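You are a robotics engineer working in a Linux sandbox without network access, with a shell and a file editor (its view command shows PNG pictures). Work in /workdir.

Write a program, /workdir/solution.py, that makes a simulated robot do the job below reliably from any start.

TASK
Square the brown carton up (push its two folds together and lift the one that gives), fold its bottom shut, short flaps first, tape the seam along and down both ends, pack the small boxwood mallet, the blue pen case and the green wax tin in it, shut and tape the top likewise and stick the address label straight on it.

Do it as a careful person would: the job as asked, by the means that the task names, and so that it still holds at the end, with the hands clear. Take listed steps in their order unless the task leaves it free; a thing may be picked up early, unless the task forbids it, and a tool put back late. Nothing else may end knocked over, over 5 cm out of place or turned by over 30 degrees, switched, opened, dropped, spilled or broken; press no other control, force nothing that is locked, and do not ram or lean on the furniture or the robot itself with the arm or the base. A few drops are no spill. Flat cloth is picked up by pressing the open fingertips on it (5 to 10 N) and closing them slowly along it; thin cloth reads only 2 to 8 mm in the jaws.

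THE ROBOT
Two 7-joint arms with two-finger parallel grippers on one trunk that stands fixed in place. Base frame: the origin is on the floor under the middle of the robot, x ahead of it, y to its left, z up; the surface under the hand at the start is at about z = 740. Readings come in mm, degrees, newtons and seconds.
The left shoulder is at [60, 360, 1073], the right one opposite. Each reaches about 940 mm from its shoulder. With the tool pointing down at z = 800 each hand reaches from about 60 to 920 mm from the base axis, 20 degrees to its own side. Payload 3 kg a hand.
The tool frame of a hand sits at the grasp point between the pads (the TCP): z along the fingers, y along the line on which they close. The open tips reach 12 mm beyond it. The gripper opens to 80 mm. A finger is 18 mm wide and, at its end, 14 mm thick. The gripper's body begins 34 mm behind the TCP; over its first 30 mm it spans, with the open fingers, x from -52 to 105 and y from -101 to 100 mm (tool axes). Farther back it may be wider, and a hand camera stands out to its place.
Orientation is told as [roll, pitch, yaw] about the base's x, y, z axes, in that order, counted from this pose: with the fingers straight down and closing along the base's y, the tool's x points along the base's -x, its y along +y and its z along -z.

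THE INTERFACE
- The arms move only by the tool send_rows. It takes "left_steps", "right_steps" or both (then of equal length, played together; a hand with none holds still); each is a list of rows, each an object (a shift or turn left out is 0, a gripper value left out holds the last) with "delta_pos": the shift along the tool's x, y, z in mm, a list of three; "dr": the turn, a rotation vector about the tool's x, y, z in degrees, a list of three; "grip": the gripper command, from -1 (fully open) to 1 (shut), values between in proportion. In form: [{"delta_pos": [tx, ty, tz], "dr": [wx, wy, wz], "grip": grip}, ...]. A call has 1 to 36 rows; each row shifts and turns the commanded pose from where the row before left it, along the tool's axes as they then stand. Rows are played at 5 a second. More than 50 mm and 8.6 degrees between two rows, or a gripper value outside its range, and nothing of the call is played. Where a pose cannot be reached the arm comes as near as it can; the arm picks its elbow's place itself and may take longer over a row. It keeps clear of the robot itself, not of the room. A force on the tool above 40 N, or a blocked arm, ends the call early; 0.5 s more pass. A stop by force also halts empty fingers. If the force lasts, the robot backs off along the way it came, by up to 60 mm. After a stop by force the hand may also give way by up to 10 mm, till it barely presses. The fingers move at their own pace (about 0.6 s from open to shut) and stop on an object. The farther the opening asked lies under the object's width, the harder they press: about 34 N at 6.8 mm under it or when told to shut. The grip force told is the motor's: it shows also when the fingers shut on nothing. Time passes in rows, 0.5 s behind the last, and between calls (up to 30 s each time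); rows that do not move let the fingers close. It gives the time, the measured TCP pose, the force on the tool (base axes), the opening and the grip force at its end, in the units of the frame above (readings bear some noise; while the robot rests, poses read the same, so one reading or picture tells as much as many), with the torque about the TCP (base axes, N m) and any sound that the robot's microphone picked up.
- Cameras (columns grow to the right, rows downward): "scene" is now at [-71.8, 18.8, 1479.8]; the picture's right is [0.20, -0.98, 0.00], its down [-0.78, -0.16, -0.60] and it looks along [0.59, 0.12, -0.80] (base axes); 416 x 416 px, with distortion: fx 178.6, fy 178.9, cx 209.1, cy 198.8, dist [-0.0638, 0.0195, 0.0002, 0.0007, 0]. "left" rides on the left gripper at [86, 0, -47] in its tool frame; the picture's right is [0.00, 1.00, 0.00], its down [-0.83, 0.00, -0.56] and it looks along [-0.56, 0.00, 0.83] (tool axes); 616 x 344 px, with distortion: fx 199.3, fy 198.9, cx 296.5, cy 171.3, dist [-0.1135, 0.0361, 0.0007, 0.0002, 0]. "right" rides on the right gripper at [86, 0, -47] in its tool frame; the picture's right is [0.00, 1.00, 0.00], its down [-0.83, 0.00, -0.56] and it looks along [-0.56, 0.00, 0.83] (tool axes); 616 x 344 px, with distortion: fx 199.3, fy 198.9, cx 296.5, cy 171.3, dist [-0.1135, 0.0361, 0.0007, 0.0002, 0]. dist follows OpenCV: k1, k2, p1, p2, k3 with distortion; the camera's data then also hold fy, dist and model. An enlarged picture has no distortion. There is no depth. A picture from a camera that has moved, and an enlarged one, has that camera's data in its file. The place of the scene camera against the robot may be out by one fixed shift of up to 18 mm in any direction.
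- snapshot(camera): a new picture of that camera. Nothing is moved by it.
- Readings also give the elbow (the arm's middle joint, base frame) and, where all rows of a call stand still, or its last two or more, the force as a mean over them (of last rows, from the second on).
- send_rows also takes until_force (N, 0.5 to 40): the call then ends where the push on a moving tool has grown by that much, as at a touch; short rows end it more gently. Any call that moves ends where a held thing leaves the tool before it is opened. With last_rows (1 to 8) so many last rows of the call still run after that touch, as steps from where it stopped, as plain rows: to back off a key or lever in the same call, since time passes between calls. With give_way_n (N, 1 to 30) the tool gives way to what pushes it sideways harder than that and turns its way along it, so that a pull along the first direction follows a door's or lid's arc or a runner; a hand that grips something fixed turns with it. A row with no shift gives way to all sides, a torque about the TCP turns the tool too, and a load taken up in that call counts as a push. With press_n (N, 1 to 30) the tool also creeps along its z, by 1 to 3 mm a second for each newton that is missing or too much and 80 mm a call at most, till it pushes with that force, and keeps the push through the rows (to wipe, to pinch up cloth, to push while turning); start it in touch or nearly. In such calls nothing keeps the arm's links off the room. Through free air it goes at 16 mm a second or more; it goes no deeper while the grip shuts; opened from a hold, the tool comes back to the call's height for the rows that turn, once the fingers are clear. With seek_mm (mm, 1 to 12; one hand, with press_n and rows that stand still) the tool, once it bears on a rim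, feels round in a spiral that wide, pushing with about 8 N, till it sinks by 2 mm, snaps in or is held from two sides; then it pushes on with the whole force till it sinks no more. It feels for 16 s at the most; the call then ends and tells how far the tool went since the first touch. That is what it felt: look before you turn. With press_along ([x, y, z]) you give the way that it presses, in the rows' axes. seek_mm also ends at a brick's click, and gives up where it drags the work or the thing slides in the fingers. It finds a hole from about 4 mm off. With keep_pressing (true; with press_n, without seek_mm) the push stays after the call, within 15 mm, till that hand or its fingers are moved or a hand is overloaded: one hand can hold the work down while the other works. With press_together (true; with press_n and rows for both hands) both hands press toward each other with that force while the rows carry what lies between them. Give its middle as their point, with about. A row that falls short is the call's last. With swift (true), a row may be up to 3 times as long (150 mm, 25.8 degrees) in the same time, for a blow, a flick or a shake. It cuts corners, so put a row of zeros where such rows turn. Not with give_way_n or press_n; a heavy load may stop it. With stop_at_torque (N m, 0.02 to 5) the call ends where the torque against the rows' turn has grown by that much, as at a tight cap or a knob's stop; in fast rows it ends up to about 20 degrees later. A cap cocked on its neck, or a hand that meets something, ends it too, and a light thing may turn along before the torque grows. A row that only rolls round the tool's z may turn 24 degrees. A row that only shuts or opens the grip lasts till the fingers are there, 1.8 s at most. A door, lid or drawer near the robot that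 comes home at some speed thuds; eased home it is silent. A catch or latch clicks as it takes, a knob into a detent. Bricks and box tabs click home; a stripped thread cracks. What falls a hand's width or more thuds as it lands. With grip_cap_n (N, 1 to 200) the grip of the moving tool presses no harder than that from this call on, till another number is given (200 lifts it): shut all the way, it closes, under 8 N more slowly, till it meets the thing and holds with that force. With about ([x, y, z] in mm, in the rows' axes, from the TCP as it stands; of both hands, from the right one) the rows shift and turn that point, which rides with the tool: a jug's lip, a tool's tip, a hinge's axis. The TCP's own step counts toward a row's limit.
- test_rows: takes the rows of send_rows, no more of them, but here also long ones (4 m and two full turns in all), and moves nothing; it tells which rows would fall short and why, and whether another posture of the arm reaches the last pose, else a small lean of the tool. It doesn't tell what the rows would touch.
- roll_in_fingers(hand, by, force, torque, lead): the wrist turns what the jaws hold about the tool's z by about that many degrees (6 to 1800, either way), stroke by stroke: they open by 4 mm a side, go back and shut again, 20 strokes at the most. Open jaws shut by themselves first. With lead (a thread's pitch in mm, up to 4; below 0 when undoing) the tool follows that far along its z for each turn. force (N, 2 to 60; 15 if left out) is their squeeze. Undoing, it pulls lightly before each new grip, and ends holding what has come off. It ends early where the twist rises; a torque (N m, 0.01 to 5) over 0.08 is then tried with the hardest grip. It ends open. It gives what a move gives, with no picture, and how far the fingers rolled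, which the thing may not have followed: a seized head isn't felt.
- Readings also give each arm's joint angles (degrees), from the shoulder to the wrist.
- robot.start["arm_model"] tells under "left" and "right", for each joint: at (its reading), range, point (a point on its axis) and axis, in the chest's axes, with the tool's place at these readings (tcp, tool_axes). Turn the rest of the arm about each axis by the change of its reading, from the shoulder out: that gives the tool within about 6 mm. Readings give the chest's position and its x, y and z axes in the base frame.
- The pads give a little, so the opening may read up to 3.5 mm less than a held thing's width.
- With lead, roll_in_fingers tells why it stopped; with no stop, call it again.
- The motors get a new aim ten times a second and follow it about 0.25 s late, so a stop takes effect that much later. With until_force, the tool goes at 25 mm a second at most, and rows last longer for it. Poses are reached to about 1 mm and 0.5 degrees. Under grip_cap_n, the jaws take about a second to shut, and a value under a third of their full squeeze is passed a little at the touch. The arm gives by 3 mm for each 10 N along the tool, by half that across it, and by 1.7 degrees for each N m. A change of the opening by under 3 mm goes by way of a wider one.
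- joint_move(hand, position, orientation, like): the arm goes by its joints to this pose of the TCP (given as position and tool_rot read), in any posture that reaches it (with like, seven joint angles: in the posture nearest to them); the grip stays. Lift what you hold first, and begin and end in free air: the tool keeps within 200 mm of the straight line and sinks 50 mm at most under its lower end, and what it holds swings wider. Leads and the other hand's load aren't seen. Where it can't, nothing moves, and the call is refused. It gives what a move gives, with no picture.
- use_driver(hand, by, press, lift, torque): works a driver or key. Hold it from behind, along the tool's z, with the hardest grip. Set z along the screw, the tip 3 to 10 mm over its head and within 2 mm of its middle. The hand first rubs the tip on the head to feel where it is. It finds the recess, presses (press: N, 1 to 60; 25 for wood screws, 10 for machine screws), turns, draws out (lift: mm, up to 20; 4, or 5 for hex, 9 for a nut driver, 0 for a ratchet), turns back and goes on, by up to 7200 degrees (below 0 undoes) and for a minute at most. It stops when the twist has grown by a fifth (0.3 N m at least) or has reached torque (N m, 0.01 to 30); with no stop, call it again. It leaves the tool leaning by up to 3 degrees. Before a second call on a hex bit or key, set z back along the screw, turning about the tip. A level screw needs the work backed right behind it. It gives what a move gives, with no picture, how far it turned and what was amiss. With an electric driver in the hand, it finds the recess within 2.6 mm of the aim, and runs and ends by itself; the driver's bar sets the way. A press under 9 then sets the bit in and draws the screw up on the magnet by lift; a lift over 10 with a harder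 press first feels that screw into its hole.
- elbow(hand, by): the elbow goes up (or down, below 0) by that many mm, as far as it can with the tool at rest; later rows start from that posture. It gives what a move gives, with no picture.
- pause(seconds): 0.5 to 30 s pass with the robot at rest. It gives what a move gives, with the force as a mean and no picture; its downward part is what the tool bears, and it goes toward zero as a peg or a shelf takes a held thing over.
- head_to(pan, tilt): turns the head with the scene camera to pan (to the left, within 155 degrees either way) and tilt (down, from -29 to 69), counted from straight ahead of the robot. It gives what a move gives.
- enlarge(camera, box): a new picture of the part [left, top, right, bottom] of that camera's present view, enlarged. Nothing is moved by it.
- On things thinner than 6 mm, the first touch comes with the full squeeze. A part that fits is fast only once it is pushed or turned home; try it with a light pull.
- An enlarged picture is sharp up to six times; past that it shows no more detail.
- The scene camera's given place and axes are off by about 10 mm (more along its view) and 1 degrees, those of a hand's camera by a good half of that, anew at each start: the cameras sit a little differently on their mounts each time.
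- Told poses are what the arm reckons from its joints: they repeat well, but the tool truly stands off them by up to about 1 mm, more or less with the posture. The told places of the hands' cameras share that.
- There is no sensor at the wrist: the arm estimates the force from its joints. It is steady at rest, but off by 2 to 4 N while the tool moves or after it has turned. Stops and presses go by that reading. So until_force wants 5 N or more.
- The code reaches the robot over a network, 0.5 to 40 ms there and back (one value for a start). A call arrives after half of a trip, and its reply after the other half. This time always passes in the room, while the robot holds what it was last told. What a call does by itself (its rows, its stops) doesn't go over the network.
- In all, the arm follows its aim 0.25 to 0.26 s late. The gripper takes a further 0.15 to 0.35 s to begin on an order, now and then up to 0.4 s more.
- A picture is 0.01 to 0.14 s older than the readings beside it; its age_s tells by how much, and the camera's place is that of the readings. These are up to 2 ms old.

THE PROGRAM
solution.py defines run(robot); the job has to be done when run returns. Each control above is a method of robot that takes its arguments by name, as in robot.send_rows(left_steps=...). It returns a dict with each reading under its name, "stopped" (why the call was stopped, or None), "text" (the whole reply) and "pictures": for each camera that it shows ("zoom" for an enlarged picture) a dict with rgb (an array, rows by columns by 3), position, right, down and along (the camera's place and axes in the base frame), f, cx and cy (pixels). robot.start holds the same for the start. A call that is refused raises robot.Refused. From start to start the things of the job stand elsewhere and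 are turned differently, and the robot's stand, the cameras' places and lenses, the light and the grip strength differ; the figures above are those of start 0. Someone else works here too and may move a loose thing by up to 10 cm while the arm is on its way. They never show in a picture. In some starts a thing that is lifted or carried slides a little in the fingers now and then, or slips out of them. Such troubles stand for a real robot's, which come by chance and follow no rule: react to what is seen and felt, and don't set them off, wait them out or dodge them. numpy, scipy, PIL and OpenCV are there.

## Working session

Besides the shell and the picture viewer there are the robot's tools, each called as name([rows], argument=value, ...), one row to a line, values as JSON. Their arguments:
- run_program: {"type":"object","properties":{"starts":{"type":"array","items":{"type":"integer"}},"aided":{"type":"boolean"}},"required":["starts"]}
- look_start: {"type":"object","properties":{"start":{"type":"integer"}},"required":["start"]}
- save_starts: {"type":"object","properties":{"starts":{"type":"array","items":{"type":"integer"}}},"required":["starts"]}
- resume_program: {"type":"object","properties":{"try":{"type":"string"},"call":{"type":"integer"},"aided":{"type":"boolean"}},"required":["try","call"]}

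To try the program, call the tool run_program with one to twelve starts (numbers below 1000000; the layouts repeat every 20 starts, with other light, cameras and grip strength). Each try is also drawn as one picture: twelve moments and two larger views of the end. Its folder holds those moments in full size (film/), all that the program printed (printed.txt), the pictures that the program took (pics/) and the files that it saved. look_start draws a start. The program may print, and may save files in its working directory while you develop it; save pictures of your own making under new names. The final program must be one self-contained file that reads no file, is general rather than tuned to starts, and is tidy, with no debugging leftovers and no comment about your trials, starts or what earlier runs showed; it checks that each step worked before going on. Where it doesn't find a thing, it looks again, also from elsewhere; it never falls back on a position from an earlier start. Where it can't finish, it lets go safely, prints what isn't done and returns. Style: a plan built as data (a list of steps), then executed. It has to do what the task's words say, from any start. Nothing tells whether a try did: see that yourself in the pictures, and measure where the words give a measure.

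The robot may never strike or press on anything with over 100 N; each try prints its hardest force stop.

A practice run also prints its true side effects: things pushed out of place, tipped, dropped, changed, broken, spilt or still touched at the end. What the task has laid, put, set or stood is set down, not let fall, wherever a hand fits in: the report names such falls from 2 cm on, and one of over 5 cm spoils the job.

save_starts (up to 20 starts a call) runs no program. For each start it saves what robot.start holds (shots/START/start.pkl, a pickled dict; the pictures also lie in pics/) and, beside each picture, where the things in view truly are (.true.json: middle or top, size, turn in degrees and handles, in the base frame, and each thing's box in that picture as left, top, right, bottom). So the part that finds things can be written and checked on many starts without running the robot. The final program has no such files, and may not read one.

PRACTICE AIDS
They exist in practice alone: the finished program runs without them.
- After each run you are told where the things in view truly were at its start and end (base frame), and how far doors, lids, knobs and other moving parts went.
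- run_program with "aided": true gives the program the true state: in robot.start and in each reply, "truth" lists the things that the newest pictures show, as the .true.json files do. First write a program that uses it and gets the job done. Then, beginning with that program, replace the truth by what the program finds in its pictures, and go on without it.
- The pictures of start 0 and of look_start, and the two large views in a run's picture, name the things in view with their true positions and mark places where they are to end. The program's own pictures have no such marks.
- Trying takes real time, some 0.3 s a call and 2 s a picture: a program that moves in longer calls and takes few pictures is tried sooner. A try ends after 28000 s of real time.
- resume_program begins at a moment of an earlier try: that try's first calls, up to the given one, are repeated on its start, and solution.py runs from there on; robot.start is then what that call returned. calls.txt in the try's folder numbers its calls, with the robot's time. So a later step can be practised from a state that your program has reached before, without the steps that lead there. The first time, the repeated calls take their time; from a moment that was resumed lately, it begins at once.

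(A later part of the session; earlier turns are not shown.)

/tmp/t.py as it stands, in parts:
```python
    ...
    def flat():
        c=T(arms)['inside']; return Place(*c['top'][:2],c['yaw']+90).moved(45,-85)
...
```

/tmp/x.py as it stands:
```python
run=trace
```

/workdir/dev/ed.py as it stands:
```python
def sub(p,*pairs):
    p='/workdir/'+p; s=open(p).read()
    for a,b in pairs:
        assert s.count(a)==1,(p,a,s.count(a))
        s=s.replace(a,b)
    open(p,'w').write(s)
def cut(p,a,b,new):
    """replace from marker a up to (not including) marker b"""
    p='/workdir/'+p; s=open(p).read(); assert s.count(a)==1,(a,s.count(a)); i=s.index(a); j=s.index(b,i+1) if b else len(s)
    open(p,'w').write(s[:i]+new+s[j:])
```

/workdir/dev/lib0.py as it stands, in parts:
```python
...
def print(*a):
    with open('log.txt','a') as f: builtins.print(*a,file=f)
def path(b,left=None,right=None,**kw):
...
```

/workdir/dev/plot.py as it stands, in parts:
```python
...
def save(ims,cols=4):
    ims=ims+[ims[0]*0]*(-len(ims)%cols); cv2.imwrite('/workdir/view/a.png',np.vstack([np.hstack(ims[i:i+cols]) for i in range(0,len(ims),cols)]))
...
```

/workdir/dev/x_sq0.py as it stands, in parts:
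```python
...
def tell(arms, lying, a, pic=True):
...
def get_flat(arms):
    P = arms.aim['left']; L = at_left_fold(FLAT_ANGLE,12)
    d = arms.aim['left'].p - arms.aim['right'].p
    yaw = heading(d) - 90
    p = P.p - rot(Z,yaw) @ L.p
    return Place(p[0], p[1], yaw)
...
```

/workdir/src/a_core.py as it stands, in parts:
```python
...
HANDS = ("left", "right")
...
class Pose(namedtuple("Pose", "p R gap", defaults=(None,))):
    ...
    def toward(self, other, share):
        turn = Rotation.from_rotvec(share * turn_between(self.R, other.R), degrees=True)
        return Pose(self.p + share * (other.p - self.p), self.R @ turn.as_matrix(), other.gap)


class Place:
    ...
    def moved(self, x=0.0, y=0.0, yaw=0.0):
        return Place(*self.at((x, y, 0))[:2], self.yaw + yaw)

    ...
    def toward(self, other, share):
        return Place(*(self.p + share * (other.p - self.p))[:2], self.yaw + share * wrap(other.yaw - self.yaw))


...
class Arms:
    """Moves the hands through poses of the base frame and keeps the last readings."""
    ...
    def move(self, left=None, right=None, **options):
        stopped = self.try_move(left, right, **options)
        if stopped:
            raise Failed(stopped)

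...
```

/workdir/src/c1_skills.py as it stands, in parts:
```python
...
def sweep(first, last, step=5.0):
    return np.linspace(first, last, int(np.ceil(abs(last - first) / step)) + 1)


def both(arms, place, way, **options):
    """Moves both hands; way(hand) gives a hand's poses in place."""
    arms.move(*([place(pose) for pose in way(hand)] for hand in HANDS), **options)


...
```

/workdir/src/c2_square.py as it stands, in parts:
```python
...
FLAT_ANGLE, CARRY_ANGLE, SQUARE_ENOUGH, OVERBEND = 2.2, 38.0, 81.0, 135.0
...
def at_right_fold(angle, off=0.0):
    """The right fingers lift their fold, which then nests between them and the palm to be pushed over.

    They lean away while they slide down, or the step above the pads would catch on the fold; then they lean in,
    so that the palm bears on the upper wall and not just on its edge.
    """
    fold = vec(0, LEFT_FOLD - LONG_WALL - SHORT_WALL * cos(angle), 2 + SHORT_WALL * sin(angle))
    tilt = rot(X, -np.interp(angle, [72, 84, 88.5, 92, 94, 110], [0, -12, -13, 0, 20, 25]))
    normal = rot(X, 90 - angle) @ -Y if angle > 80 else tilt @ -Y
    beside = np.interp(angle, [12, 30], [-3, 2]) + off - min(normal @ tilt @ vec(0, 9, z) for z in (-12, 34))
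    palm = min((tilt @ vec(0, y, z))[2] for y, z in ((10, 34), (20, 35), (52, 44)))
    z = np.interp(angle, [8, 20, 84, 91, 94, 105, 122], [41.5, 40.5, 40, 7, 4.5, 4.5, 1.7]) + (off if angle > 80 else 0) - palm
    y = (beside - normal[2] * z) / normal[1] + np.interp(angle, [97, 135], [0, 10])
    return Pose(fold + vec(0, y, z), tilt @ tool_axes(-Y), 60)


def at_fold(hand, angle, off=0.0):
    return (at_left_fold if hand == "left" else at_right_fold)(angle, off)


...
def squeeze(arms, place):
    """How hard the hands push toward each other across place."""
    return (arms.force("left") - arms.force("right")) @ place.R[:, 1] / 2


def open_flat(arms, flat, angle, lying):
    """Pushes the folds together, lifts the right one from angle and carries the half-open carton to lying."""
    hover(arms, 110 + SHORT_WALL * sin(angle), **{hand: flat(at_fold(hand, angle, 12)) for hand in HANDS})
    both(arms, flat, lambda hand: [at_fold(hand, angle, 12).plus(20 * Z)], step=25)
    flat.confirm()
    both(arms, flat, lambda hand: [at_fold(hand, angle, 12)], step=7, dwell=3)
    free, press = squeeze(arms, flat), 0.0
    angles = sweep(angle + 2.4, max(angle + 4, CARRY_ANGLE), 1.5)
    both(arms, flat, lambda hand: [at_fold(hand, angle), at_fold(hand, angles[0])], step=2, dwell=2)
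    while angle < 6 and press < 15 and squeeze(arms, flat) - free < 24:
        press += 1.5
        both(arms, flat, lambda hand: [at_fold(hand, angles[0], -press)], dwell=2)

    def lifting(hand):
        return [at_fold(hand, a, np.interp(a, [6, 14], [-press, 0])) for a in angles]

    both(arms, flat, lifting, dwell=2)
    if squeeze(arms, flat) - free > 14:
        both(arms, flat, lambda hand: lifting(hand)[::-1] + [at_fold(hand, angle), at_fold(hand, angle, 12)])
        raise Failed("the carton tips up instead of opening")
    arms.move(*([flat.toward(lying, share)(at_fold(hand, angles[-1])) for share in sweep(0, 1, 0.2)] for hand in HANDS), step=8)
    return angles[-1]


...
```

```bash
cd /workdir; python3 - <<'E'
import sys; sys.path.insert(0,'dev')
from ed import sub
sub('src/c2_square.py',
("np.interp(angle, [8, 20, 84, 91, 94, 105, 122], [41.5, 40.5, 40, 7, 4.5, 4.5, 1.7])","np.interp(angle, [8, 38, 84, 91, 94, 105, 122], [41.5, 36.5, 36.5, 7, 4.5, 4.5, 1.7])"),
("if squeeze(arms, flat) - free > 14:","if squeeze(arms, flat) - free > 20:"))
E
cat >> dev/x_sq0.py <<'E'
def cont(robot):
    arms=Arms(robot); flat=get_flat(arms); angle=FLAT_ANGLE; lying=flat.moved(*CARRY)
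    free, press = squeeze(arms, flat), 0.0
    angles = sweep(angle + 2.4, max(angle + 4, CARRY_ANGLE), 1.5)
    both(arms, flat, lambda hand: [at_fold(hand, angle), at_fold(hand, angles[0])], step=2, dwell=2)
    while angle < 6 and press < 15 and squeeze(arms, flat) - free < 24:
        press += 1.5
        both(arms, flat, lambda hand: [at_fold(hand, angles[0], -press)], dwell=2)
    print('press',press,'free',free); tell(arms,flat,angles[0])
    try:
        both(arms, flat, lambda hand: [at_fold(hand, a, np.interp(a, [6, 14], [-press, 0])) for a in angles], dwell=2)
        tell(arms,flat,38)
        arms.move(*([flat.toward(lying, share)(at_fold(hand, angles[-1])) for share in sweep(0, 1, 0.2)] for hand in HANDS), step=8)
        tell(arms,lying,38)
        A=[*sweep(38,82,3),*sweep(84,94,0.7)]
        for part in np.split(A,SPLIT):
            both(arms, lying, lambda hand: [at_fold(hand, a) for a in part], turn=4, dwell=2)
            tell(arms,lying,part[-1])
    except Failed as e: print(e)
SPLIT=[6,12,18,22]
E
echo "run=cont; CARRY=(60,-65,0)" > /tmp/x.py; dev/mk dev/x_sq0.py /tmp/x.py
```

```text
(no output)
```

resume_program(try="096_start100", call=70, aided=true)

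```text
start 100: the program ran to its end; ended at 133 s after 20 calls; force stops 0; side effects: order box back is still touched; order box left is still touched; order box right is still touched; picture: runs/100_start100/film.png
truly, at the start (base frame, mm): brown carton middle [410.0, -5.0, 742.0], turned -90.0 degrees; small boxwood mallet middle [299.0, 252.0, 765.0], turned 0.0 degrees; brown carton inside top [365.0, -5.0, 828.0], turned -90.0 degrees; blue pen case middle [463.0, 255.0, 752.0], turned -88.0 degrees; green wax tin middle [385.0, 210.0, 752.0], turned -90.0 degrees; address label middle [570.0, 235.0, 815.0], turned -90.0 degrees; brown carton left top flap middle [500.0, 30.0, 749.0], turned to 0.0 degrees (shut 90.0, open 0.0); brown carton front top flap middle [504.0, -5.0, 742.0], turned to 0.0 degrees (shut 90.0, open 0.0); label feeder middle [596.0, 235.0, 777.0], turned -90.0 degrees; brown carton back top flap middle [504.0, -175.0, 752.0], turned to 0.0 degrees (shut 90.0, open 0.0); brown carton left wall middle [410.0, 30.0, 749.0], turned to 2.0 degrees (shut 90.0, open 0.0); brown carton back wall middle [410.0, -175.0, 752.0], turned to 178.0 degrees (shut 90.0, open 0.0); leaflet middle [809.0, -290.0, 873.0], turned -90.0 degrees; brown carton left bottom flap middle [320.0, 30.0, 749.0], turned to 0.0 degrees (shut 90.0, open 0.0); brown carton front bottom flap middle [316.0, -5.0, 742.0], turned to 0.0 degrees (shut 90.0, open 0.0); brown carton back bottom flap middle [316.0, -175.0, 752.0], turned to 0.0 degrees (shut 90.0, open 0.0)
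truly, at the end (base frame, mm): brown carton middle [500.0, -36.0, 743.0], turned -71.0 degrees; small boxwood mallet middle [299.0, 252.0, 765.0], turned 0.0 degrees; brown carton inside top [458.0, -50.0, 829.0], turned -71.0 degrees; blue pen case middle [461.0, 314.0, 752.0], turned -88.0 degrees; green wax tin middle [385.0, 210.0, 752.0], turned -90.0 degrees; address label middle [570.0, 235.0, 815.0], turned -90.0 degrees; brown carton right wall middle [537.0, -143.0, 830.0], turned to 95.5 degrees (shut 90.0, open 0.0); brown carton left wall middle [458.0, 87.0, 828.0], turned to 95.5 degrees (shut 90.0, open 0.0); brown carton right top flap middle [622.0, -114.0, 830.0], turned to 0.0 degrees (shut 90.0, open 0.0); brown carton right bottom flap middle [452.0, -172.0, 830.0], turned to -0.0 degrees (shut 90.0, open 0.0); brown carton left bottom flap middle [373.0, 58.0, 828.0], turned to 0.0 degrees (shut 90.0, open 0.0); brown carton left top flap middle [543.0, 117.0, 828.0], turned to 0.0 degrees (shut 90.0, open 0.0); brown carton back wall middle [494.0, -20.0, 915.0], turned to 84.5 degrees (shut 90.0, open 0.0); brown carton back top flap middle [583.0, 11.0, 915.0], turned to 0.0 degrees (shut 90.0, open 0.0); brown carton back bottom flap middle [406.0, -50.0, 915.0], turned to 0.0 degrees (shut 90.0, open 0.0); label feeder middle [596.0, 235.0, 777.0], turned -90.0 degrees
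truly, parts that move: brown carton left top flap turns from 90 (shut) to 0 (open) degrees: 0 at the start, 0 to 0 on the way, 0 at the end; brown carton front top flap turns from 90 (shut) to 0 (open) degrees: 0 at the start, 0 to 0.2 on the way, 0.2 at the end; brown carton back top flap turns from 90 (shut) to 0 (open) degrees: 0 at the start, 0 to 0 on the way, 0 at the end; brown carton left wall turns from 90 (shut) to 0 (open) degrees: 2 at the start, 2 to 95.5 on the way, 95.5 at the end; brown carton back wall turns from 90 (shut) to 0 (open) degrees: 178 at the start, 84.5 to 178 on the way, 84.5 at the end; brown carton left bottom flap turns from 90 (shut) to 0 (open) degrees: 0 at the start, 0 to 0 on the way, 0 at the end; brown carton front bottom flap turns from 90 (shut) to 0 (open) degrees: 0 at the start, 0 to 0.1 on the way, 0.1 at the end; brown carton back bottom flap turns from 90 (shut) to 0 (open) degrees: 0 at the start, 0 to 0 on the way, 0 at the end
press 6.0 free 0.2420742076715679
4.6 L[4,25,6] R[2,-24,1] T[-0.55, 0.27, 0.42] wall 4.5 back 175.5 [-1.1, -84.6, 19.0] fold-in-hand [-1.0, 8.9, -5.0] C[-0.8, 84.6, 2.0] y-90.1 t0
38.0 L[1,6,0] R[1,-8,3] T[-0.22, 0.18, 0.28] wall 36.0 back 144.0 [-0.1, -51.1, 106.0] fold-in-hand [-0.7, 10.9, -4.5] C[-0.1, 86.4, 2.0] y-90.1 t0
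38.0 L[3,6,-2] R[0,-5,1] T[-0.4, 0.32, 0.28] wall 36.1 back 143.9 [-0.7, -50.0, 106.0] fold-in-hand [-0.6, 11.3, -3.9] C[-1.1, 86.6, 2.0] y-90.1 t0
52.7 L[2,6,-2] R[1,-6,4] T[-0.28, 0.22, 0.22] wall 51.0 back 129.0 [-0.7, -19.4, 138.0] fold-in-hand [-0.9, 11.2, -3.6] C[-0.7, 87.5, 2.0] y-90.1 t0
70.3 L[3,7,-1] R[-1,-7,5] T[-0.22, 0.08, 0.17] wall 66.8 back 113.2 [-0.5, 27.1, 162.0] fold-in-hand [-1.2, 11.6, -4.0] C[0.3, 93.5, 2.0] y-90.1 t0
84.7 L[3,6,4] R[1,-6,1] T[-0.21, 0.17, 0.37] wall 75.4 back 104.6 [0.3, 66.0, 183.0] fold-in-hand [-0.3, 12.2, 10.3] C[0.3, 93.5, 12.0] y-90.1 t5
87.3 L[3,5,3] R[0,-6,2] T[-0.33, 0.08, 0.48] wall 76.2 back 103.8 [0.0, 71.4, 186.0] fold-in-hand [-0.5, 13.3, 23.6] C[0.3, 93.5, 14.0] y-90.1 t6
94.0 L[2,5,-1] R[1,-4,1] T[-0.36, 0.08, 0.07] wall 95.5 back 84.5 [-0.3, 98.0, 175.0] fold-in-hand [-1.0, 13.5, 28.8] C[0.1, 80.9, 3.0] y-90.1 t0
```

```bash
cd /workdir; for d in 091_start53 091_start57 086_start26; do echo == $d; grep " open_flat " runs/$d/log.txt | head -4 | cut -c1-120; done; echo "run=cont; CARRY=(20,-30,0); SPLIT=[12]" > /tmp/x.py; dev/mk dev/x_sq0.py /tmp/x.py
```

```text
== 091_start53
71 open_flat t122 l[445,139,775] F[-2,-2,-1] g60 r[376,-299,777] F[5,-4,0] g60 
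73 open_flat t124 l[445,139,755] F[-1,0,0] g60 r[376,-299,757] F[4,-3,1] g60 
74 open_flat t127 l[443,131,755] F[0,11,0] g60 r[377,-290,762] F[3,-15,-1] g60 C[426,4,743]y-100t1 
75 open_flat t128 l[443,132,755] F[2,16,1] g60 r[376,-290,763] F[2,-20,-2] g60 C[425,4,743]y-100t0 lw:3 
== 091_start57
71 open_flat t98 l[310,147,774] F[1,-5,2] g60 r[397,-288,776] F[2,1,4] g60 
73 open_flat t100 l[310,147,755] F[2,-4,2] g60 r[398,-287,757] F[2,0,5] g60 
74 open_flat t102 l[312,140,754] F[0,7,6] g60 r[396,-279,764] F[4,-10,3] g60 C[336,14,744]y-79t1 
75 open_flat t104 l[312,140,754] F[0,12,7] g60 r[396,-278,764] F[5,-17,4] g60 C[336,14,742]y-79t0 lw:4 
== 086_start26
132 open_flat t183 l[469,114,776] F[0,0,0] g60 r[474,-336,777] F[0,-1,-1] g60 
134 open_flat t185 l[469,114,755] F[1,1,0] g60 r[474,-335,758] F[0,-2,-2] g60 
135 open_flat t188 l[468,103,755] F[0,5,0] g60 r[475,-323,764] F[-1,-5,-3] g60 C[470,-25,743]y-89t1 
136 open_flat t189 l[469,103,755] F[-1,9,1] g60 r[475,-323,764] F[0,-8,-1] g60 C[470,-25,743]y-90t0 
```

resume_program(try="096_start101", call=52, aided=true)

```text
start 101: the program ran to its end; ended at 85 s after 16 calls; force stops 0; side effects: order box back is still touched; order box left is still touched; order box right is still touched; picture: runs/101_start101/film.png
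truly, at the start (base frame, mm): small boxwood mallet middle [490.0, 254.0, 765.0], turned -1.0 degrees; brown carton inside top [514.0, 1.0, 828.0], turned -95.0 degrees; blue pen case middle [696.0, 211.0, 752.0], turned -95.0 degrees; green wax tin middle [611.0, 173.0, 752.0], turned -71.0 degrees; address label middle [826.0, 132.0, 815.0], turned -80.0 degrees; brown carton back wall middle [543.0, -173.0, 752.0], turned to 178.0 degrees (shut 90.0, open 0.0); brown carton back top flap middle [637.0, -181.0, 752.0], turned to 0.0 degrees (shut 90.0, open 0.0); brown carton back bottom flap middle [450.0, -164.0, 752.0], turned to 0.0 degrees (shut 90.0, open 0.0); brown carton front top flap middle [652.0, -12.0, 742.0], turned to 0.0 degrees (shut 90.0, open 0.0); brown carton left wall middle [561.0, 32.0, 749.0], turned to 2.0 degrees (shut 90.0, open 0.0); brown carton front bottom flap middle [465.0, 5.0, 742.0], turned to 0.0 degrees (shut 90.0, open 0.0); brown carton left top flap middle [651.0, 24.0, 749.0], turned to 0.0 degrees (shut 90.0, open 0.0); brown carton left bottom flap middle [472.0, 40.0, 749.0], turned to 0.0 degrees (shut 90.0, open 0.0); blue tape gun middle [710.0, -427.0, 769.0], turned 10.0 degrees
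truly, at the end (base frame, mm): brown carton middle [579.0, -118.0, 742.0], turned -100.0 degrees; small boxwood mallet middle [490.0, 254.0, 765.0], turned -1.0 degrees; blue pen case middle [696.0, 211.0, 752.0], turned -95.0 degrees; green wax tin middle [611.0, 173.0, 752.0], turned -71.0 degrees; brown carton right wall middle [559.0, -232.0, 829.0], turned to 93.6 degrees (shut 90.0, open 0.0); brown carton left wall middle [601.0, 8.0, 828.0], turned to 93.6 degrees (shut 90.0, open 0.0); brown carton right top flap middle [648.0, -248.0, 829.0], turned to 0.0 degrees (shut 90.0, open 0.0); brown carton left bottom flap middle [513.0, 23.0, 828.0], turned to 0.0 degrees (shut 90.0, open 0.0); brown carton right bottom flap middle [470.0, -217.0, 829.0], turned to 0.0 degrees (shut 90.0, open 0.0); brown carton left top flap middle [690.0, -8.0, 828.0], turned to 0.0 degrees (shut 90.0, open 0.0); brown carton back wall middle [581.0, -107.0, 915.0], turned to 86.4 degrees (shut 90.0, open 0.0); brown carton back top flap middle [673.0, -123.0, 915.0], turned to 0.0 degrees (shut 90.0, open 0.0); brown carton back bottom flap middle [489.0, -91.0, 915.0], turned to 0.0 degrees (shut 90.0, open 0.0); brown carton front bottom flap middle [487.0, -101.0, 742.0], turned to 0.1 degrees (shut 90.0, open 0.0); brown carton front top flap middle [672.0, -134.0, 742.0], turned to 0.0 degrees (shut 90.0, open 0.0); label feeder middle [852.0, 137.0, 777.0], turned -80.0 degrees
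truly, parts that move: brown carton back wall turns from 90 (shut) to 0 (open) degrees: 178 at the start, 86.4 to 178 on the way, 86.4 at the end; brown carton back top flap turns from 90 (shut) to 0 (open) degrees: 0 at the start, 0 to 0 on the way, 0 at the end; brown carton back bottom flap turns from 90 (shut) to 0 (open) degrees: 0 at the start, 0 to 0 on the way, 0 at the end; brown carton front top flap turns from 90 (shut) to 0 (open) degrees: 0 at the start, 0 to 0 on the way, 0 at the end; brown carton left wall turns from 90 (shut) to 0 (open) degrees: 2 at the start, 2 to 93.6 on the way, 93.6 at the end; brown carton front bottom flap turns from 90 (shut) to 0 (open) degrees: 0 at the start, 0 to 0.1 on the way, 0.1 at the end; brown carton left top flap turns from 90 (shut) to 0 (open) degrees: 0 at the start, 0 to 0 on the way, 0 at the end; brown carton left bottom flap turns from 90 (shut) to 0 (open) degrees: 0 at the start, 0 to 0 on the way, 0 at the end
press 9.0 free -1.1179624442325942
4.6 L[0,24,7] R[-1,-25,0] T[-0.69, -0.21, 0.71] wall 4.2 back 175.8 [0.5, -82.9, 18.0] fold-in-hand [-0.3, 8.6, -4.6] C[1.1, 86.6, 2.0] y-90.3 t0
38.0 L[2,7,4] R[-1,-5,0] T[-0.51, -0.16, 0.43] wall 35.7 back 144.3 [0.3, -51.5, 105.0] fold-in-hand [-0.7, 9.9, -4.8] C[0.1, 86.4, 2.0] y-90.3 t0
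38.0 L[-1,8,6] R[-3,1,0] T[-0.98, -0.32, 0.49] wall 36.0 back 144.0 [-0.6, -50.7, 106.0] fold-in-hand [-1.3, 10.2, -4.2] C[0.4, 86.4, 2.0] y-90.3 t0
70.3 L[2,7,3] R[1,-4,3] T[-0.68, -0.08, 0.42] wall 65.9 back 114.1 [0.5, 26.5, 161.0] fold-in-hand [-0.3, 11.8, -5.4] C[0.9, 95.6, 2.0] y-90.3 t0
94.0 L[1,5,5] R[0,-1,-2] T[-0.41, 0.07, 0.43] wall 93.6 back 86.4 [-0.3, 96.4, 175.0] fold-in-hand [-1.2, 12.6, 28.9] C[-0.4, 85.2, 2.0] y-90.3 t0
```

resume_program(try="097_start120", call=68, aided=true)

```text
start 120: the program ran to its end; ended at 141 s after 15 calls; force stops 0; side effects: order box back is still touched; order box left is still touched; order box right is still touched; picture: runs/102_start120/film.png
truly, at the start (base frame, mm): brown carton middle [410.0, -5.0, 742.0], turned -90.0 degrees; small boxwood mallet middle [299.0, 252.0, 765.0], turned 0.0 degrees; brown carton inside top [365.0, -5.0, 828.0], turned -90.0 degrees; blue pen case middle [463.0, 255.0, 752.0], turned -88.0 degrees; green wax tin middle [385.0, 210.0, 752.0], turned -90.0 degrees; address label middle [570.0, 235.0, 815.0], turned -90.0 degrees; brown carton back top flap middle [504.0, -175.0, 752.0], turned to 0.0 degrees (shut 90.0, open 0.0); label feeder middle [596.0, 235.0, 777.0], turned -90.0 degrees; leaflet middle [809.0, -290.0, 873.0], turned -90.0 degrees; brown carton front top flap middle [504.0, -5.0, 742.0], turned to 0.0 degrees (shut 90.0, open 0.0); brown carton back wall middle [410.0, -175.0, 752.0], turned to 178.0 degrees (shut 90.0, open 0.0); brown carton left top flap middle [500.0, 30.0, 749.0], turned to 0.0 degrees (shut 90.0, open 0.0); brown carton left wall middle [410.0, 30.0, 749.0], turned to 2.0 degrees (shut 90.0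, open 0.0); brown carton back bottom flap middle [316.0, -175.0, 752.0], turned to 0.0 degrees (shut 90.0, open 0.0)
truly, at the end (base frame, mm): brown carton middle [447.0, -11.0, 742.0], turned -71.0 degrees; small boxwood mallet middle [299.0, 252.0, 765.0], turned 0.0 degrees; brown carton inside top [405.0, -25.0, 829.0], turned -71.0 degrees; blue pen case middle [462.0, 314.0, 752.0], turned -88.0 degrees; green wax tin middle [385.0, 210.0, 752.0], turned -90.0 degrees; address label middle [570.0, 235.0, 815.0], turned -90.0 degrees; brown carton right wall middle [484.0, -120.0, 830.0], turned to 93.8 degrees (shut 90.0, open 0.0); brown carton left wall middle [405.0, 110.0, 828.0], turned to 93.8 degrees (shut 90.0, open 0.0); brown carton right bottom flap middle [399.0, -150.0, 830.0], turned to 0.0 degrees (shut 90.0, open 0.0); brown carton right top flap middle [569.0, -91.0, 830.0], turned to -0.0 degrees (shut 90.0, open 0.0); brown carton left bottom flap middle [320.0, 81.0, 828.0], turned to 0.0 degrees (shut 90.0, open 0.0); brown carton left top flap middle [490.0, 139.0, 828.0], turned to 0.0 degrees (shut 90.0, open 0.0); brown carton back wall middle [443.0, 1.0, 916.0], turned to 86.2 degrees (shut 90.0, open 0.0); brown carton back bottom flap middle [354.0, -30.0, 916.0], turned to 0.0 degrees (shut 90.0, open 0.0); brown carton back top flap middle [531.0, 31.0, 916.0], turned to 0.0 degrees (shut 90.0, open 0.0); brown carton front bottom flap middle [358.0, -42.0, 742.0], turned to 0.0 degrees (shut 90.0, open 0.0)
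truly, parts that move: brown carton back top flap turns from 90 (shut) to 0 (open) degrees: 0 at the start, 0 to 0 on the way, 0 at the end; brown carton front top flap turns from 90 (shut) to 0 (open) degrees: 0 at the start, 0 to 0.1 on the way, 0.1 at the end; brown carton back wall turns from 90 (shut) to 0 (open) degrees: 178 at the start, 86.2 to 178 on the way, 86.2 at the end; brown carton left top flap turns from 90 (shut) to 0 (open) degrees: 0 at the start, 0 to 0 on the way, 0 at the end; brown carton left wall turns from 90 (shut) to 0 (open) degrees: 2 at the start, 2 to 93.8 on the way, 93.8 at the end; brown carton back bottom flap turns from 90 (shut) to 0 (open) degrees: 0 at the start, 0 to 0 on the way, 0 at the end; brown carton front bottom flap turns from 90 (shut) to 0 (open) degrees: 0 at the start, 0 to 0 on the way, 0 at the end; brown carton left bottom flap turns from 90 (shut) to 0 (open) degrees: 0 at the start, 0 to 0 on the way, 0 at the end
press 7.5 free -1.760105580860444
4.6 L[-1,28,7] R[1,-23,3] T[-0.93, 0.15, -0.05] wall 4.3 back 175.7 [0.1, -84.4, 18.0] fold-in-hand [0.3, 8.9, -5.2] C[0.6, 84.8, 2.0] y-90.1 t0
38.0 L[-2,5,-2] R[0,-3,4] T[-0.89, 0.01, -0.33] wall 35.8 back 144.2 [0.2, -50.6, 105.0] fold-in-hand [0.2, 11.1, -5.4] C[0.3, 87.0, 2.0] y-90.1 t0
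38.0 L[-2,8,-1] R[-1,-2,5] T[-0.84, 0.17, -0.33] wall 35.8 back 144.3 [0.3, -50.9, 105.0] fold-in-hand [0.3, 10.3, -4.8] C[0.8, 87.6, 2.0] y-90.1 t0
70.3 L[-2,5,-2] R[1,-2,7] T[-0.84, 0.11, -0.32] wall 66.4 back 113.6 [0.7, 26.3, 161.0] fold-in-hand [1.2, 12.0, -5.8] C[-0.1, 94.3, 2.0] y-90.1 t0
94.0 L[-1,3,0] R[0,1,3] T[-0.78, 0.21, -0.26] wall 93.8 back 86.2 [-0.0, 97.4, 176.0] fold-in-hand [1.5, 13.7, 29.5] C[-0.2, 84.8, 2.0] y-90.1 t0
```

```bash
cd /workdir; grep " open_flat " runs/091_start57/log.txt | sed -n 5,8p | cut -c1-130; sed -i 's/\[41.5, 36.5, 36.5, 7,/[41.5, 35.5, 35.5, 7,/' src/c2_square.py; echo "run=cont; CARRY=(55,-110,-11); SPLIT=[12]" > /tmp/x.py; dev/mk dev/x_sq0.py /tmp/x.py
```

```text
76 open_flat t105 l[311,140,754] F[-1,16,8] g60 r[396,-278,764] F[6,-20,4] g60 
77 open_flat t106 l[311,140,754] F[-2,22,10] g60 r[395,-278,764] F[7,-27,5] g60 
78 open_flat t112 l[311,140,754] F[1,2,2] g60 r[389,-247,855] F[4,-6,6] g60 C[336,13,742]y-79t0 lw:38 
79 open_flat t116 l[410,36,754] F[1,-1,2] g60 r[409,-359,854] F[2,-3,6] g60 C[408,-94,742]y-90t0 
```

resume_program(try="091_start57", call=73, aided=true)

```text
start 57: the program ran to its end; ended at 127 s after 14 calls; force stops 0; side effects: order box back is still touched; order box left is still touched; order box right is still touched; picture: runs/103_start57/film.png
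truly, at the start (base frame, mm): brown carton middle [373.0, -42.0, 742.0], turned -76.0 degrees; small boxwood mallet middle [275.0, 289.0, 765.0], turned -2.0 degrees; brown carton inside top [330.0, -53.0, 828.0], turned -76.0 degrees; blue pen case middle [525.0, 211.0, 752.0], turned -97.0 degrees; green wax tin middle [372.0, 253.0, 752.0], turned 128.0 degrees; address label middle [624.0, 163.0, 815.0], turned -113.0 degrees; brown carton left wall middle [365.0, -8.0, 749.0], turned to 2.0 degrees (shut 90.0, open 0.0); brown carton left top flap middle [452.0, 13.0, 749.0], turned to 0.0 degrees (shut 90.0, open 0.0); brown carton front top flap middle [464.0, -20.0, 742.0], turned to 0.0 degrees (shut 90.0, open 0.0); brown carton left bottom flap middle [277.0, -29.0, 749.0], turned to 0.0 degrees (shut 90.0, open 0.0); brown carton front bottom flap middle [282.0, -65.0, 742.0], turned to 0.0 degrees (shut 90.0, open 0.0); brown carton back wall middle [414.0, -207.0, 752.0], turned to 178.0 degrees (shut 90.0, open 0.0); brown carton back top flap middle [505.0, -185.0, 752.0], turned to 0.0 degrees (shut 90.0, open 0.0); brown carton back bottom flap middle [323.0, -230.0, 752.0], turned to 0.0 degrees (shut 90.0, open 0.0); label feeder middle [648.0, 153.0, 777.0], turned -113.0 degrees
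truly, at the end (base frame, mm): brown carton middle [426.0, -86.0, 743.0], turned -89.0 degrees; small boxwood mallet middle [275.0, 289.0, 765.0], turned -2.0 degrees; brown carton inside top [382.0, -86.0, 829.0], turned -89.0 degrees; blue pen case middle [532.0, 270.0, 752.0], turned -97.0 degrees; green wax tin middle [372.0, 253.0, 752.0], turned 128.0 degrees; address label middle [624.0, 163.0, 815.0], turned -113.0 degrees; brown carton right wall middle [427.0, -200.0, 830.0], turned to 94.9 degrees (shut 90.0, open 0.0); brown carton left wall middle [425.0, 43.0, 828.0], turned to 94.9 degrees (shut 90.0, open 0.0); brown carton right top flap middle [517.0, -200.0, 829.0], turned to 0.0 degrees (shut 90.0, open 0.0); brown carton left top flap middle [515.0, 44.0, 828.0], turned to 0.0 degrees (shut 90.0, open 0.0); brown carton right bottom flap middle [337.0, -201.0, 830.0], turned to -0.0 degrees (shut 90.0, open 0.0); brown carton left bottom flap middle [335.0, 42.0, 829.0], turned to 0.0 degrees (shut 90.0, open 0.0); brown carton back wall middle [426.0, -71.0, 915.0], turned to 85.1 degrees (shut 90.0, open 0.0); brown carton back top flap middle [520.0, -70.0, 915.0], turned to 0.0 degrees (shut 90.0, open 0.0); brown carton back bottom flap middle [332.0, -72.0, 916.0], turned to 0.0 degrees (shut 90.0, open 0.0); brown carton front top flap middle [520.0, -86.0, 742.0], turned to 0.1 degrees (shut 90.0, open 0.0)
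truly, parts that move: brown carton left wall turns from 90 (shut) to 0 (open) degrees: 2 at the start, 2 to 94.9 on the way, 94.9 at the end; brown carton left top flap turns from 90 (shut) to 0 (open) degrees: 0 at the start, 0 to 0 on the way, 0 at the end; brown carton front top flap turns from 90 (shut) to 0 (open) degrees: 0 at the start, 0 to 0.1 on the way, 0.1 at the end; brown carton left bottom flap turns from 90 (shut) to 0 (open) degrees: 0 at the start, 0 to 0 on the way, 0 at the end; brown carton front bottom flap turns from 90 (shut) to 0 (open) degrees: 0 at the start, 0 to 0.1 on the way, 0.1 at the end; brown carton back wall turns from 90 (shut) to 0 (open) degrees: 178 at the start, 85.1 to 178 on the way, 85.1 at the end; brown carton back top flap turns from 90 (shut) to 0 (open) degrees: 0 at the start, 0 to 0 on the way, 0 at the end; brown carton back bottom flap turns from 90 (shut) to 0 (open) degrees: 0 at the start, 0 to 0 on the way, 0 at the end
press 6.0 free -2.2254451696180393
4.6 L[0,20,7] R[1,-26,5] T[0.05, 0.03, 0.28] wall 4.4 back 175.6 [-1.6, -84.1, 19.0] fold-in-hand [-1.5, 8.4, -4.4] C[-1.2, 85.1, 2.0] y-90.4 t0
38.0 L[1,2,2] R[2,-7,6] T[0.12, 0.09, -0.11] wall 35.4 back 144.6 [-1.1, -51.6, 104.0] fold-in-hand [-1.4, 10.9, -4.9] C[-0.8, 87.1, 2.0] y-90.4 t0
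38.0 L[2,2,2] R[1,-5,6] T[-0.03, 0.12, -0.16] wall 36.0 back 144.0 [-0.9, -50.8, 105.0] fold-in-hand [-1.1, 10.6, -3.9] C[-1.0, 87.2, 2.0] y-90.4 t0
70.3 L[1,2,2] R[4,-7,8] T[0.16, 0.1, -0.03] wall 66.4 back 113.6 [-1.4, 26.2, 161.0] fold-in-hand [-1.1, 11.9, -3.7] C[-0.9, 94.2, 2.0] y-90.4 t0
94.0 L[2,-1,1] R[2,-4,3] T[0.2, 0.2, -0.12] wall 94.9 back 85.1 [-2.9, 97.2, 175.0] fold-in-hand [-2.4, 13.8, 29.0] C[-3.0, 82.2, 3.0] y-89.4 t0
```

```bash
cd /workdir; echo "run=cont; CARRY=(20,-20,5); SPLIT=[12]" > /tmp/x.py; dev/mk dev/x_sq0.py /tmp/x.py
```

```text
(no output)
```

resume_program(try="091_start53", call=73, aided=true)

```text
start 53: the program ran to its end; ended at 150 s after 14 calls; force stops 0; side effects: order box back is still touched; order box left is still touched; order box right is still touched; picture: runs/104_start53/film.png
truly, at the start (base frame, mm): brown carton middle [410.0, -5.0, 742.0], turned -90.0 degrees; small boxwood mallet middle [299.0, 252.0, 765.0], turned 0.0 degrees; brown carton inside top [365.0, -5.0, 828.0], turned -90.0 degrees; blue pen case middle [440.0, 347.0, 752.0], turned 157.0 degrees; green wax tin middle [459.0, 177.0, 752.0], turned 18.0 degrees; address label middle [570.0, 235.0, 815.0], turned -90.0 degrees; brown carton left wall middle [410.0, 30.0, 749.0], turned to 2.0 degrees (shut 90.0, open 0.0); brown carton left bottom flap middle [320.0, 30.0, 749.0], turned to 0.0 degrees (shut 90.0, open 0.0); label feeder middle [596.0, 235.0, 777.0], turned -90.0 degrees; brown carton left top flap middle [500.0, 30.0, 749.0], turned to 0.0 degrees (shut 90.0, open 0.0); brown carton front bottom flap middle [316.0, -5.0, 742.0], turned to 0.0 degrees (shut 90.0, open 0.0); brown carton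 front top flap middle [504.0, -5.0, 742.0], turned to 0.0 degrees (shut 90.0, open 0.0); brown carton back wall middle [410.0, -175.0, 752.0], turned to 178.0 degrees (shut 90.0, open 0.0); brown carton back bottom flap middle [316.0, -175.0, 752.0], turned to 0.0 degrees (shut 90.0, open 0.0); brown carton back top flap middle [504.0, -175.0, 752.0], turned to 0.0 degrees (shut 90.0, open 0.0)
truly, at the end (base frame, mm): brown carton middle [431.0, -25.0, 742.0], turned -94.0 degrees; small boxwood mallet middle [299.0, 252.0, 765.0], turned 0.0 degrees; brown carton inside top [387.0, -21.0, 829.0], turned -94.0 degrees; blue pen case middle [440.0, 347.0, 752.0], turned 157.0 degrees; green wax tin middle [519.0, 399.0, 752.0], turned 18.0 degrees; address label middle [570.0, 235.0, 815.0], turned -90.0 degrees; brown carton right wall middle [423.0, -137.0, 830.0], turned to 95.9 degrees (shut 90.0, open 0.0); brown carton left wall middle [441.0, 106.0, 828.0], turned to 95.9 degrees (shut 90.0, open 0.0); brown carton right top flap middle [513.0, -144.0, 829.0], turned to 0.0 degrees (shut 90.0, open 0.0); brown carton right bottom flap middle [333.0, -131.0, 830.0], turned to 0.0 degrees (shut 90.0, open 0.0); brown carton left bottom flap middle [352.0, 112.0, 828.0], turned to 0.0 degrees (shut 90.0, open 0.0); brown carton left top flap middle [531.0, 99.0, 828.0], turned to 0.0 degrees (shut 90.0, open 0.0); brown carton back wall middle [433.0, -7.0, 915.0], turned to 84.1 degrees (shut 90.0, open 0.0); brown carton back top flap middle [527.0, -14.0, 915.0], turned to 0.0 degrees (shut 90.0, open 0.0); label feeder middle [596.0, 235.0, 777.0], turned -90.0 degrees; brown carton back bottom flap middle [339.0, 0.0, 915.0], turned to 0.0 degrees (shut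 90.0, open 0.0)
truly, parts that move: brown carton left wall turns from 90 (shut) to 0 (open) degrees: 2 at the start, 2 to 95.9 on the way, 95.9 at the end; brown carton left bottom flap turns from 90 (shut) to 0 (open) degrees: 0 at the start, 0 to 0 on the way, 0 at the end; brown carton left top flap turns from 90 (shut) to 0 (open) degrees: 0 at the start, 0 to 0 on the way, 0 at the end; brown carton front bottom flap turns from 90 (shut) to 0 (open) degrees: 0 at the start, 0 to 0.1 on the way, 0.1 at the end; brown carton front top flap turns from 90 (shut) to 0 (open) degrees: 0 at the start, 0 to 0.1 on the way, 0.1 at the end; brown carton back wall turns from 90 (shut) to 0 (open) degrees: 178 at the start, 84.1 to 178 on the way, 84.1 at the end; brown carton back bottom flap turns from 90 (shut) to 0 (open) degrees: 0 at the start, 0 to 0 on the way, 0 at the end; brown carton back top flap turns from 90 (shut) to 0 (open) degrees: 0 at the start, 0 to 0 on the way, 0 at the end
press 6.0 free 0.9441074630361177
4.6 L[-2,25,3] R[6,-29,1] T[0.67, 0.47, -0.42] wall 4.1 back 176.0 [-0.0, -83.7, 18.0] fold-in-hand [1.0, 8.8, -3.6] C[1.6, 85.6, 2.0] y-90.0 t0
38.0 L[-2,6,1] R[4,-15,3] T[0.97, 0.48, -0.53] wall 35.6 back 144.4 [0.9, -51.2, 104.0] fold-in-hand [0.9, 10.9, -4.6] C[1.5, 86.6, 2.0] y-90.0 t0
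38.0 L[-1,8,0] R[5,-12,4] T[0.85, 0.51, -0.56] wall 36.2 back 143.8 [0.8, -50.9, 106.0] fold-in-hand [1.0, 10.2, -3.3] C[1.3, 86.4, 2.0] y-90.0 t0
70.3 L[0,7,-2] R[4,-13,6] T[1.03, 0.4, -0.42] wall 67.7 back 112.3 [1.4, 27.3, 163.0] fold-in-hand [1.0, 12.3, -2.0] C[1.0, 91.4, 2.0] y-90.0 t0
94.0 L[0,4,-1] R[6,-9,1] T[1.15, 0.9, -0.56] wall 95.9 back 84.1 [-0.4, 97.4, 175.0] fold-in-hand [0.2, 13.1, 29.5] C[-1.2, 79.3, 2.0] y-90.0 t0
```

```bash
cd /workdir; sed -i 's/if squeeze(arms, flat) - free > 20:/if squeeze(arms, flat) - free > 16:/' src/c2_square.py; cat > dev/ct <<'E'
#!/usr/bin/env python3
import sys
t0=0;out=[]
for l in open(f'/workdir/runs/{sys.argv[1]}/calls.txt'):
    n,t,_,c=l.split()[:4]; t=float(t)
    if int(sys.argv[2])<=int(n)<=int(sys.argv[3]): out.append(f"{n}:{c[:4] if c!='send_rows' else ''}{t-t0:.1f}")
    t0=t
print(' '.join(out))
E
chmod +x dev/ct; dev/ct 096_start111 425 480; echo; dev/ct 097_start121 140 235; ls runs/097_start121/pics | grep png | sed -n 38,72p | tr '\n' ' '; echo; ls runs/096_start111/pics | grep -E "^(48|49|50|51)[0-9].*png" | tr '\n' ' '; sed -n 160,233p src/c1_skills.py
```

```text
425:2.9 426:1.1 427:2.2 428:enla0.1 429:enla1.0 430:enla0.1 431:enla0.9 432:join5.6 433:3.5 434:join2.6 435:enla0.0 436:4.0 437:join2.3 438:1.3 439:join1.5 440:1.8 441:snap0.0 442:3.4 443:1.3 444:2.5 445:0.8 446:snap0.0 447:3.0 448:1.5 449:7.4 450:1.9 451:2.1 452:1.1 453:2.1 454:1.8 455:1.9 456:1.0 457:join2.1 458:2.7 459:0.8 460:enla0.1 461:enla0.1 462:enla0.8 463:enla0.1 464:enla0.9 465:2.6 466:join2.2 467:enla0.0 468:4.0 469:1.2 470:1.9 471:snap0.0 472:3.3 473:1.4 474:2.4 475:0.8 476:snap0.0 477:7.8 478:1.7 479:3.1 480:snap0.1

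140:enla0.2 141:enla1.5 142:join4.7 143:2.7 144:join1.8 145:enla0.0 146:4.1 147:join2.6 148:1.9 149:1.8 150:snap0.0 151:3.4 152:1.4 153:2.5 154:0.7 155:snap0.0 156:7.8 157:0.9 158:2.4 159:snap0.0 160:2.1 161:1.1 162:2.4 163:2.9 164:1.4 165:1.1 166:1.1 167:1.1 168:1.2 169:1.1 170:1.1 171:1.1 172:2.8 173:1.3 174:0.9 175:join4.7 176:1.4 177:2.1 178:4.9 179:6.8 180:1.3 181:1.1 182:1.2 183:2.9 184:3.7 185:1.7 186:1.4 187:1.5 188:7.1 189:0.8 190:1.7 191:1.9 192:0.8 193:2.5 194:join2.5 195:1.2 196:1.6 197:enla0.1 198:enla0.1 199:3.1 200:2.1 201:snap0.0 202:1.7 203:0.7 204:2.5 205:1.9 206:1.4 207:1.8 208:0.8 209:enla0.1 210:enla0.1 211:3.3 212:2.1 213:snap0.0 214:1.7 215:3.1 216:6.9 217:join3.5 218:0.9 219:7.0 220:1.1 221:0.7 222:1.8 223:1.6 224:enla0.1 225:enla0.1 226:join5.7 227:2.5 228:2.5 229:snap0.0 230:3.5 231:1.3 232:2.5 233:0.8 234:1.5 235:1.7
124_zoom.png 129_zoom.png 130_zoom.png 131_zoom.png 137_zoom.png 146_zoom.png 147_zoom.png 148_zoom.png 152_zoom.png 167_zoom.png 168_zoom.png 169_zoom.png 170_zoom.png 175_zoom.png 180_right.png 186_right.png 190_right.png 232_zoom.png 233_zoom.png 236_right.png 245_zoom.png 246_zoom.png 249_right.png 261_zoom.png 262_zoom.png 267_right.png 282_zoom.png 283_zoom.png 284_zoom.png 285_zoom.png 289_right.png 291_zoom.png 292_zoom.png 297_zoom.png 312_zoom.png 
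482_zoom.png 489_right.png 494_right.png 508_zoom.png 509_zoom.png 510_zoom.png 511_zoom.png 512_zoom.png 516_zoom.png                       press_along=(-Z @ touch.R).tolist())
    arms.shift("right", 200 * Z)


def carry_gun(arms, gun, grip, goal, laying):
    take_gun(arms, gun, grip)
    arms.shift("right", 60 * Z, step=12)
    hover(arms, 300, right=goal(laying))
    set_gun_down(arms, goal, laying)


def turn_gun_over(arms, gun, grip, goal, laying):
    """Raises the gun by its tail, in a light grip that lets it swing to plumb, and lays it down on its other side."""
    def way(place, pose):
        arc = [Pose((150 - 0.4 * angle) * X + rot(Y, angle) @ (pose.p - 150 * X), rot(Y, -0.25 * angle) @ pose.R)
               for angle in sweep(0, 75, 3)]
        return [place(pose) for pose in (*arc, arc[-1].plus(45 * Z), Pose(arc[-1].p + 90 * Z, pose.R))]

    hover(arms, 300, right=gun(grip).with_gap(52))
    arms.go("right", [arms.model["right"].within_reach(gun(grip).plus(150 * Z)), gun(grip).plus(45 * Z)])
    gun.confirm()
    try:
        arms.go("right", gun(grip), step=12, grip_cap_n=21)
        arms.grasp("right", GUN_HANDLE)
        arms.go("right", way(gun, grip), step=20)
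        hover(arms, 360, right=way(goal, laying)[-1])
        arms.go("right", way(goal, laying)[::-1], step=15)
        arms.grip("right", 40)
    finally:
        arms.try_move(right=arms.aim["right"].plus(40 * Z), grip_cap_n=200)


def tip_gun_over(arms, gun, grip, goal, laying):
    """Carries the gun that stands on edge to beside goal, and leans it over till it lies down on its side plate."""
    hover(arms, 300, right=gun(grip).with_gap(70))
    arms.go("right", [arms.model["right"].within_reach(gun(grip).plus(150 * Z)), gun(grip).plus(45 * Z)])
    gun.confirm()
    arms.go("right", gun(grip), step=12)
    arms.grasp("right", GUN_HANDLE + 12)
    arms.shift("right", 60 * Z, step=12)
    hover(arms, 300, right=goal(laying))
    arms.go("right", goal(laying).plus(70 * Z))
    edge, turns = rot(Z, EDGE_PITCH) @ (49 * Y), [rot(rot(Z, EDGE_PITCH) @ X, angle) for angle in sweep(0, 40)]
    way = [goal(Pose(edge + turn @ (laying.p - edge) + 2 * Z, turn @ laying.R)) for turn in turns]
    arms.go("right", way + [way[-1].with_gap(gap) for gap in sweep(35, 80, 10)], step=10, dwell=3)
    arms.shift("right", -60 * way[-1].R[:, 2], step=4)


def press_flaps(arms, box, rim):
    """The left hand holds both long flaps shut, one fingertip on each."""
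    R = tool_axes(-X, 25)

    def at(angle):
        tip = vec(-75, 0, rim + 57 * cos(angle) + CARD / 2 * sin(angle))
        return box(Pose(tip - R @ vec(9, 0, 12), R, min(80, 2 * (HALF_WIDTH - 57 * sin(angle)))))

    hover(arms, rim + 110, left=at(55))
    box.confirm()
    arms.go("left", [at(55).plus(25 * Z)] + [at(a) for a in sweep(55, 96, 4)], dwell=3)


def feel_for_top(arms, at, z):
    """Lowers the roller, at(z), step by step till the wrist gives; returns the z at which it first touches."""
    arms.go("right", at(z), step=5, dwell=3)
    free, axes = arms.force("right")[2], arms.pose("right").R
    while z > -9:
        z -= 1.2
        arms.go("right", at(z), dwell=2)
        push = max(arms.force("right")[2] - free, abs(turn_between(axes, arms.pose("right").R)[2]) / 0.075)
        log('  top %.1f' % z, '%.1f' % (arms.force("right")[2] - free), '%.2f' % turn_between(axes, arms.pose("right").R)[2])  # DEV
        if push > 4.5:
            return z + 0.25 * push
    raise Failed("the roller does not meet the carton")
```

```bash
cd /workdir; grep -h " press_flaps " runs/09[13]_start*/log.txt | grep -o "F\[[^]]*\]" | tr '\n' ' '; echo; grep -h " raise_gun " runs/09[345]_start*/log.txt | grep -o "lF\[[^]]*\]" | tr '\n' ' '; python3 - <<'E'
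from PIL import Image,ImageDraw
items=['097_start121/pics/233_zoom','097_start121/pics/236_right','097_start121/pics/246_zoom','096_start111/pics/482_zoom','096_start111/pics/494_right','096_start111/pics/508_zoom']
sheet=Image.new('RGB',(1450,832))
for i,p in enumerate(items):
    im=Image.open('runs/'+p+'.png').convert('RGB')
    ImageDraw.Draw(im).text((4,4),p,fill=(255,255,0))
    sheet.paste(im,((0,416,1032)[i%3],416*(i//3)))
sheet.save('/tmp/b.png')
E
```

```text
F[2,2,12] F[1,4,15] F[-4,-4,19] F[2,1,15] F[-4,5,19] F[0,2,16] F[1,2,6] F[1,6,20] F[-3,3,20] F[-3,3,22] F[-4,1,21] F[0,1,18] F[0,1,16] F[1,1,20] F[1,2,19] F[-1,1,19] F[-1,4,20] F[0,-1,16] F[2,-3,15] F[0,0,14] F[1,-5,18] F[-1,-4,12] F[7,-5,0] F[-1,-3,14] F[6,-6,3] F[-7,-1,17] F[6,-4,2] F[-1,0,12] F[2,3,9] F[-2,-3,15] F[-1,0,20] F[0,0,16] F[0,2,14] F[-3,-5,-6] F[-3,-2,14] F[-2,2,14] F[-3,-2,17] F[1,1,13] F[-1,2,12] F[-2,1,11] F[0,1,4] F[-1,2,18] F[-3,-4,15] F[-4,2,16] F[2,2,10] F[1,-3,14] F[-2,-6,11] F[-2,0,20] F[-2,0,19] F[1,2,14] F[2,2,20] F[-4,3,10] F[5,-4,14] F[8,-2,13] F[7,-4,13] F[-3,-1,14] F[-1,0,14] F[0,-1,14] F[-1,5,20] 
lF[-1,0,12] lF[-2,1,13] lF[-5,-3,14] lF[-6,-2,15] lF[-2,2,14] lF[-1,-1,12] lF[-1,-3,17] lF[-1,-4,14] lF[-2,1,15] lF[0,1,12] lF[0,-4,15] lF[0,-2,11] lF[-2,-1,19] lF[0,0,18] lF[1,0,12] lF[2,1,20] lF[-4,2,8] lF[4,-3,15] lF[6,-1,12] lF[5,-1,13] lF[5,0,13] lF[5,0,13] lF[-2,0,12] lF[2,0,15] lF[0,-2,13] lF[1,4,19] lF[-3,1,15] lF[-2,1,14] 
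```

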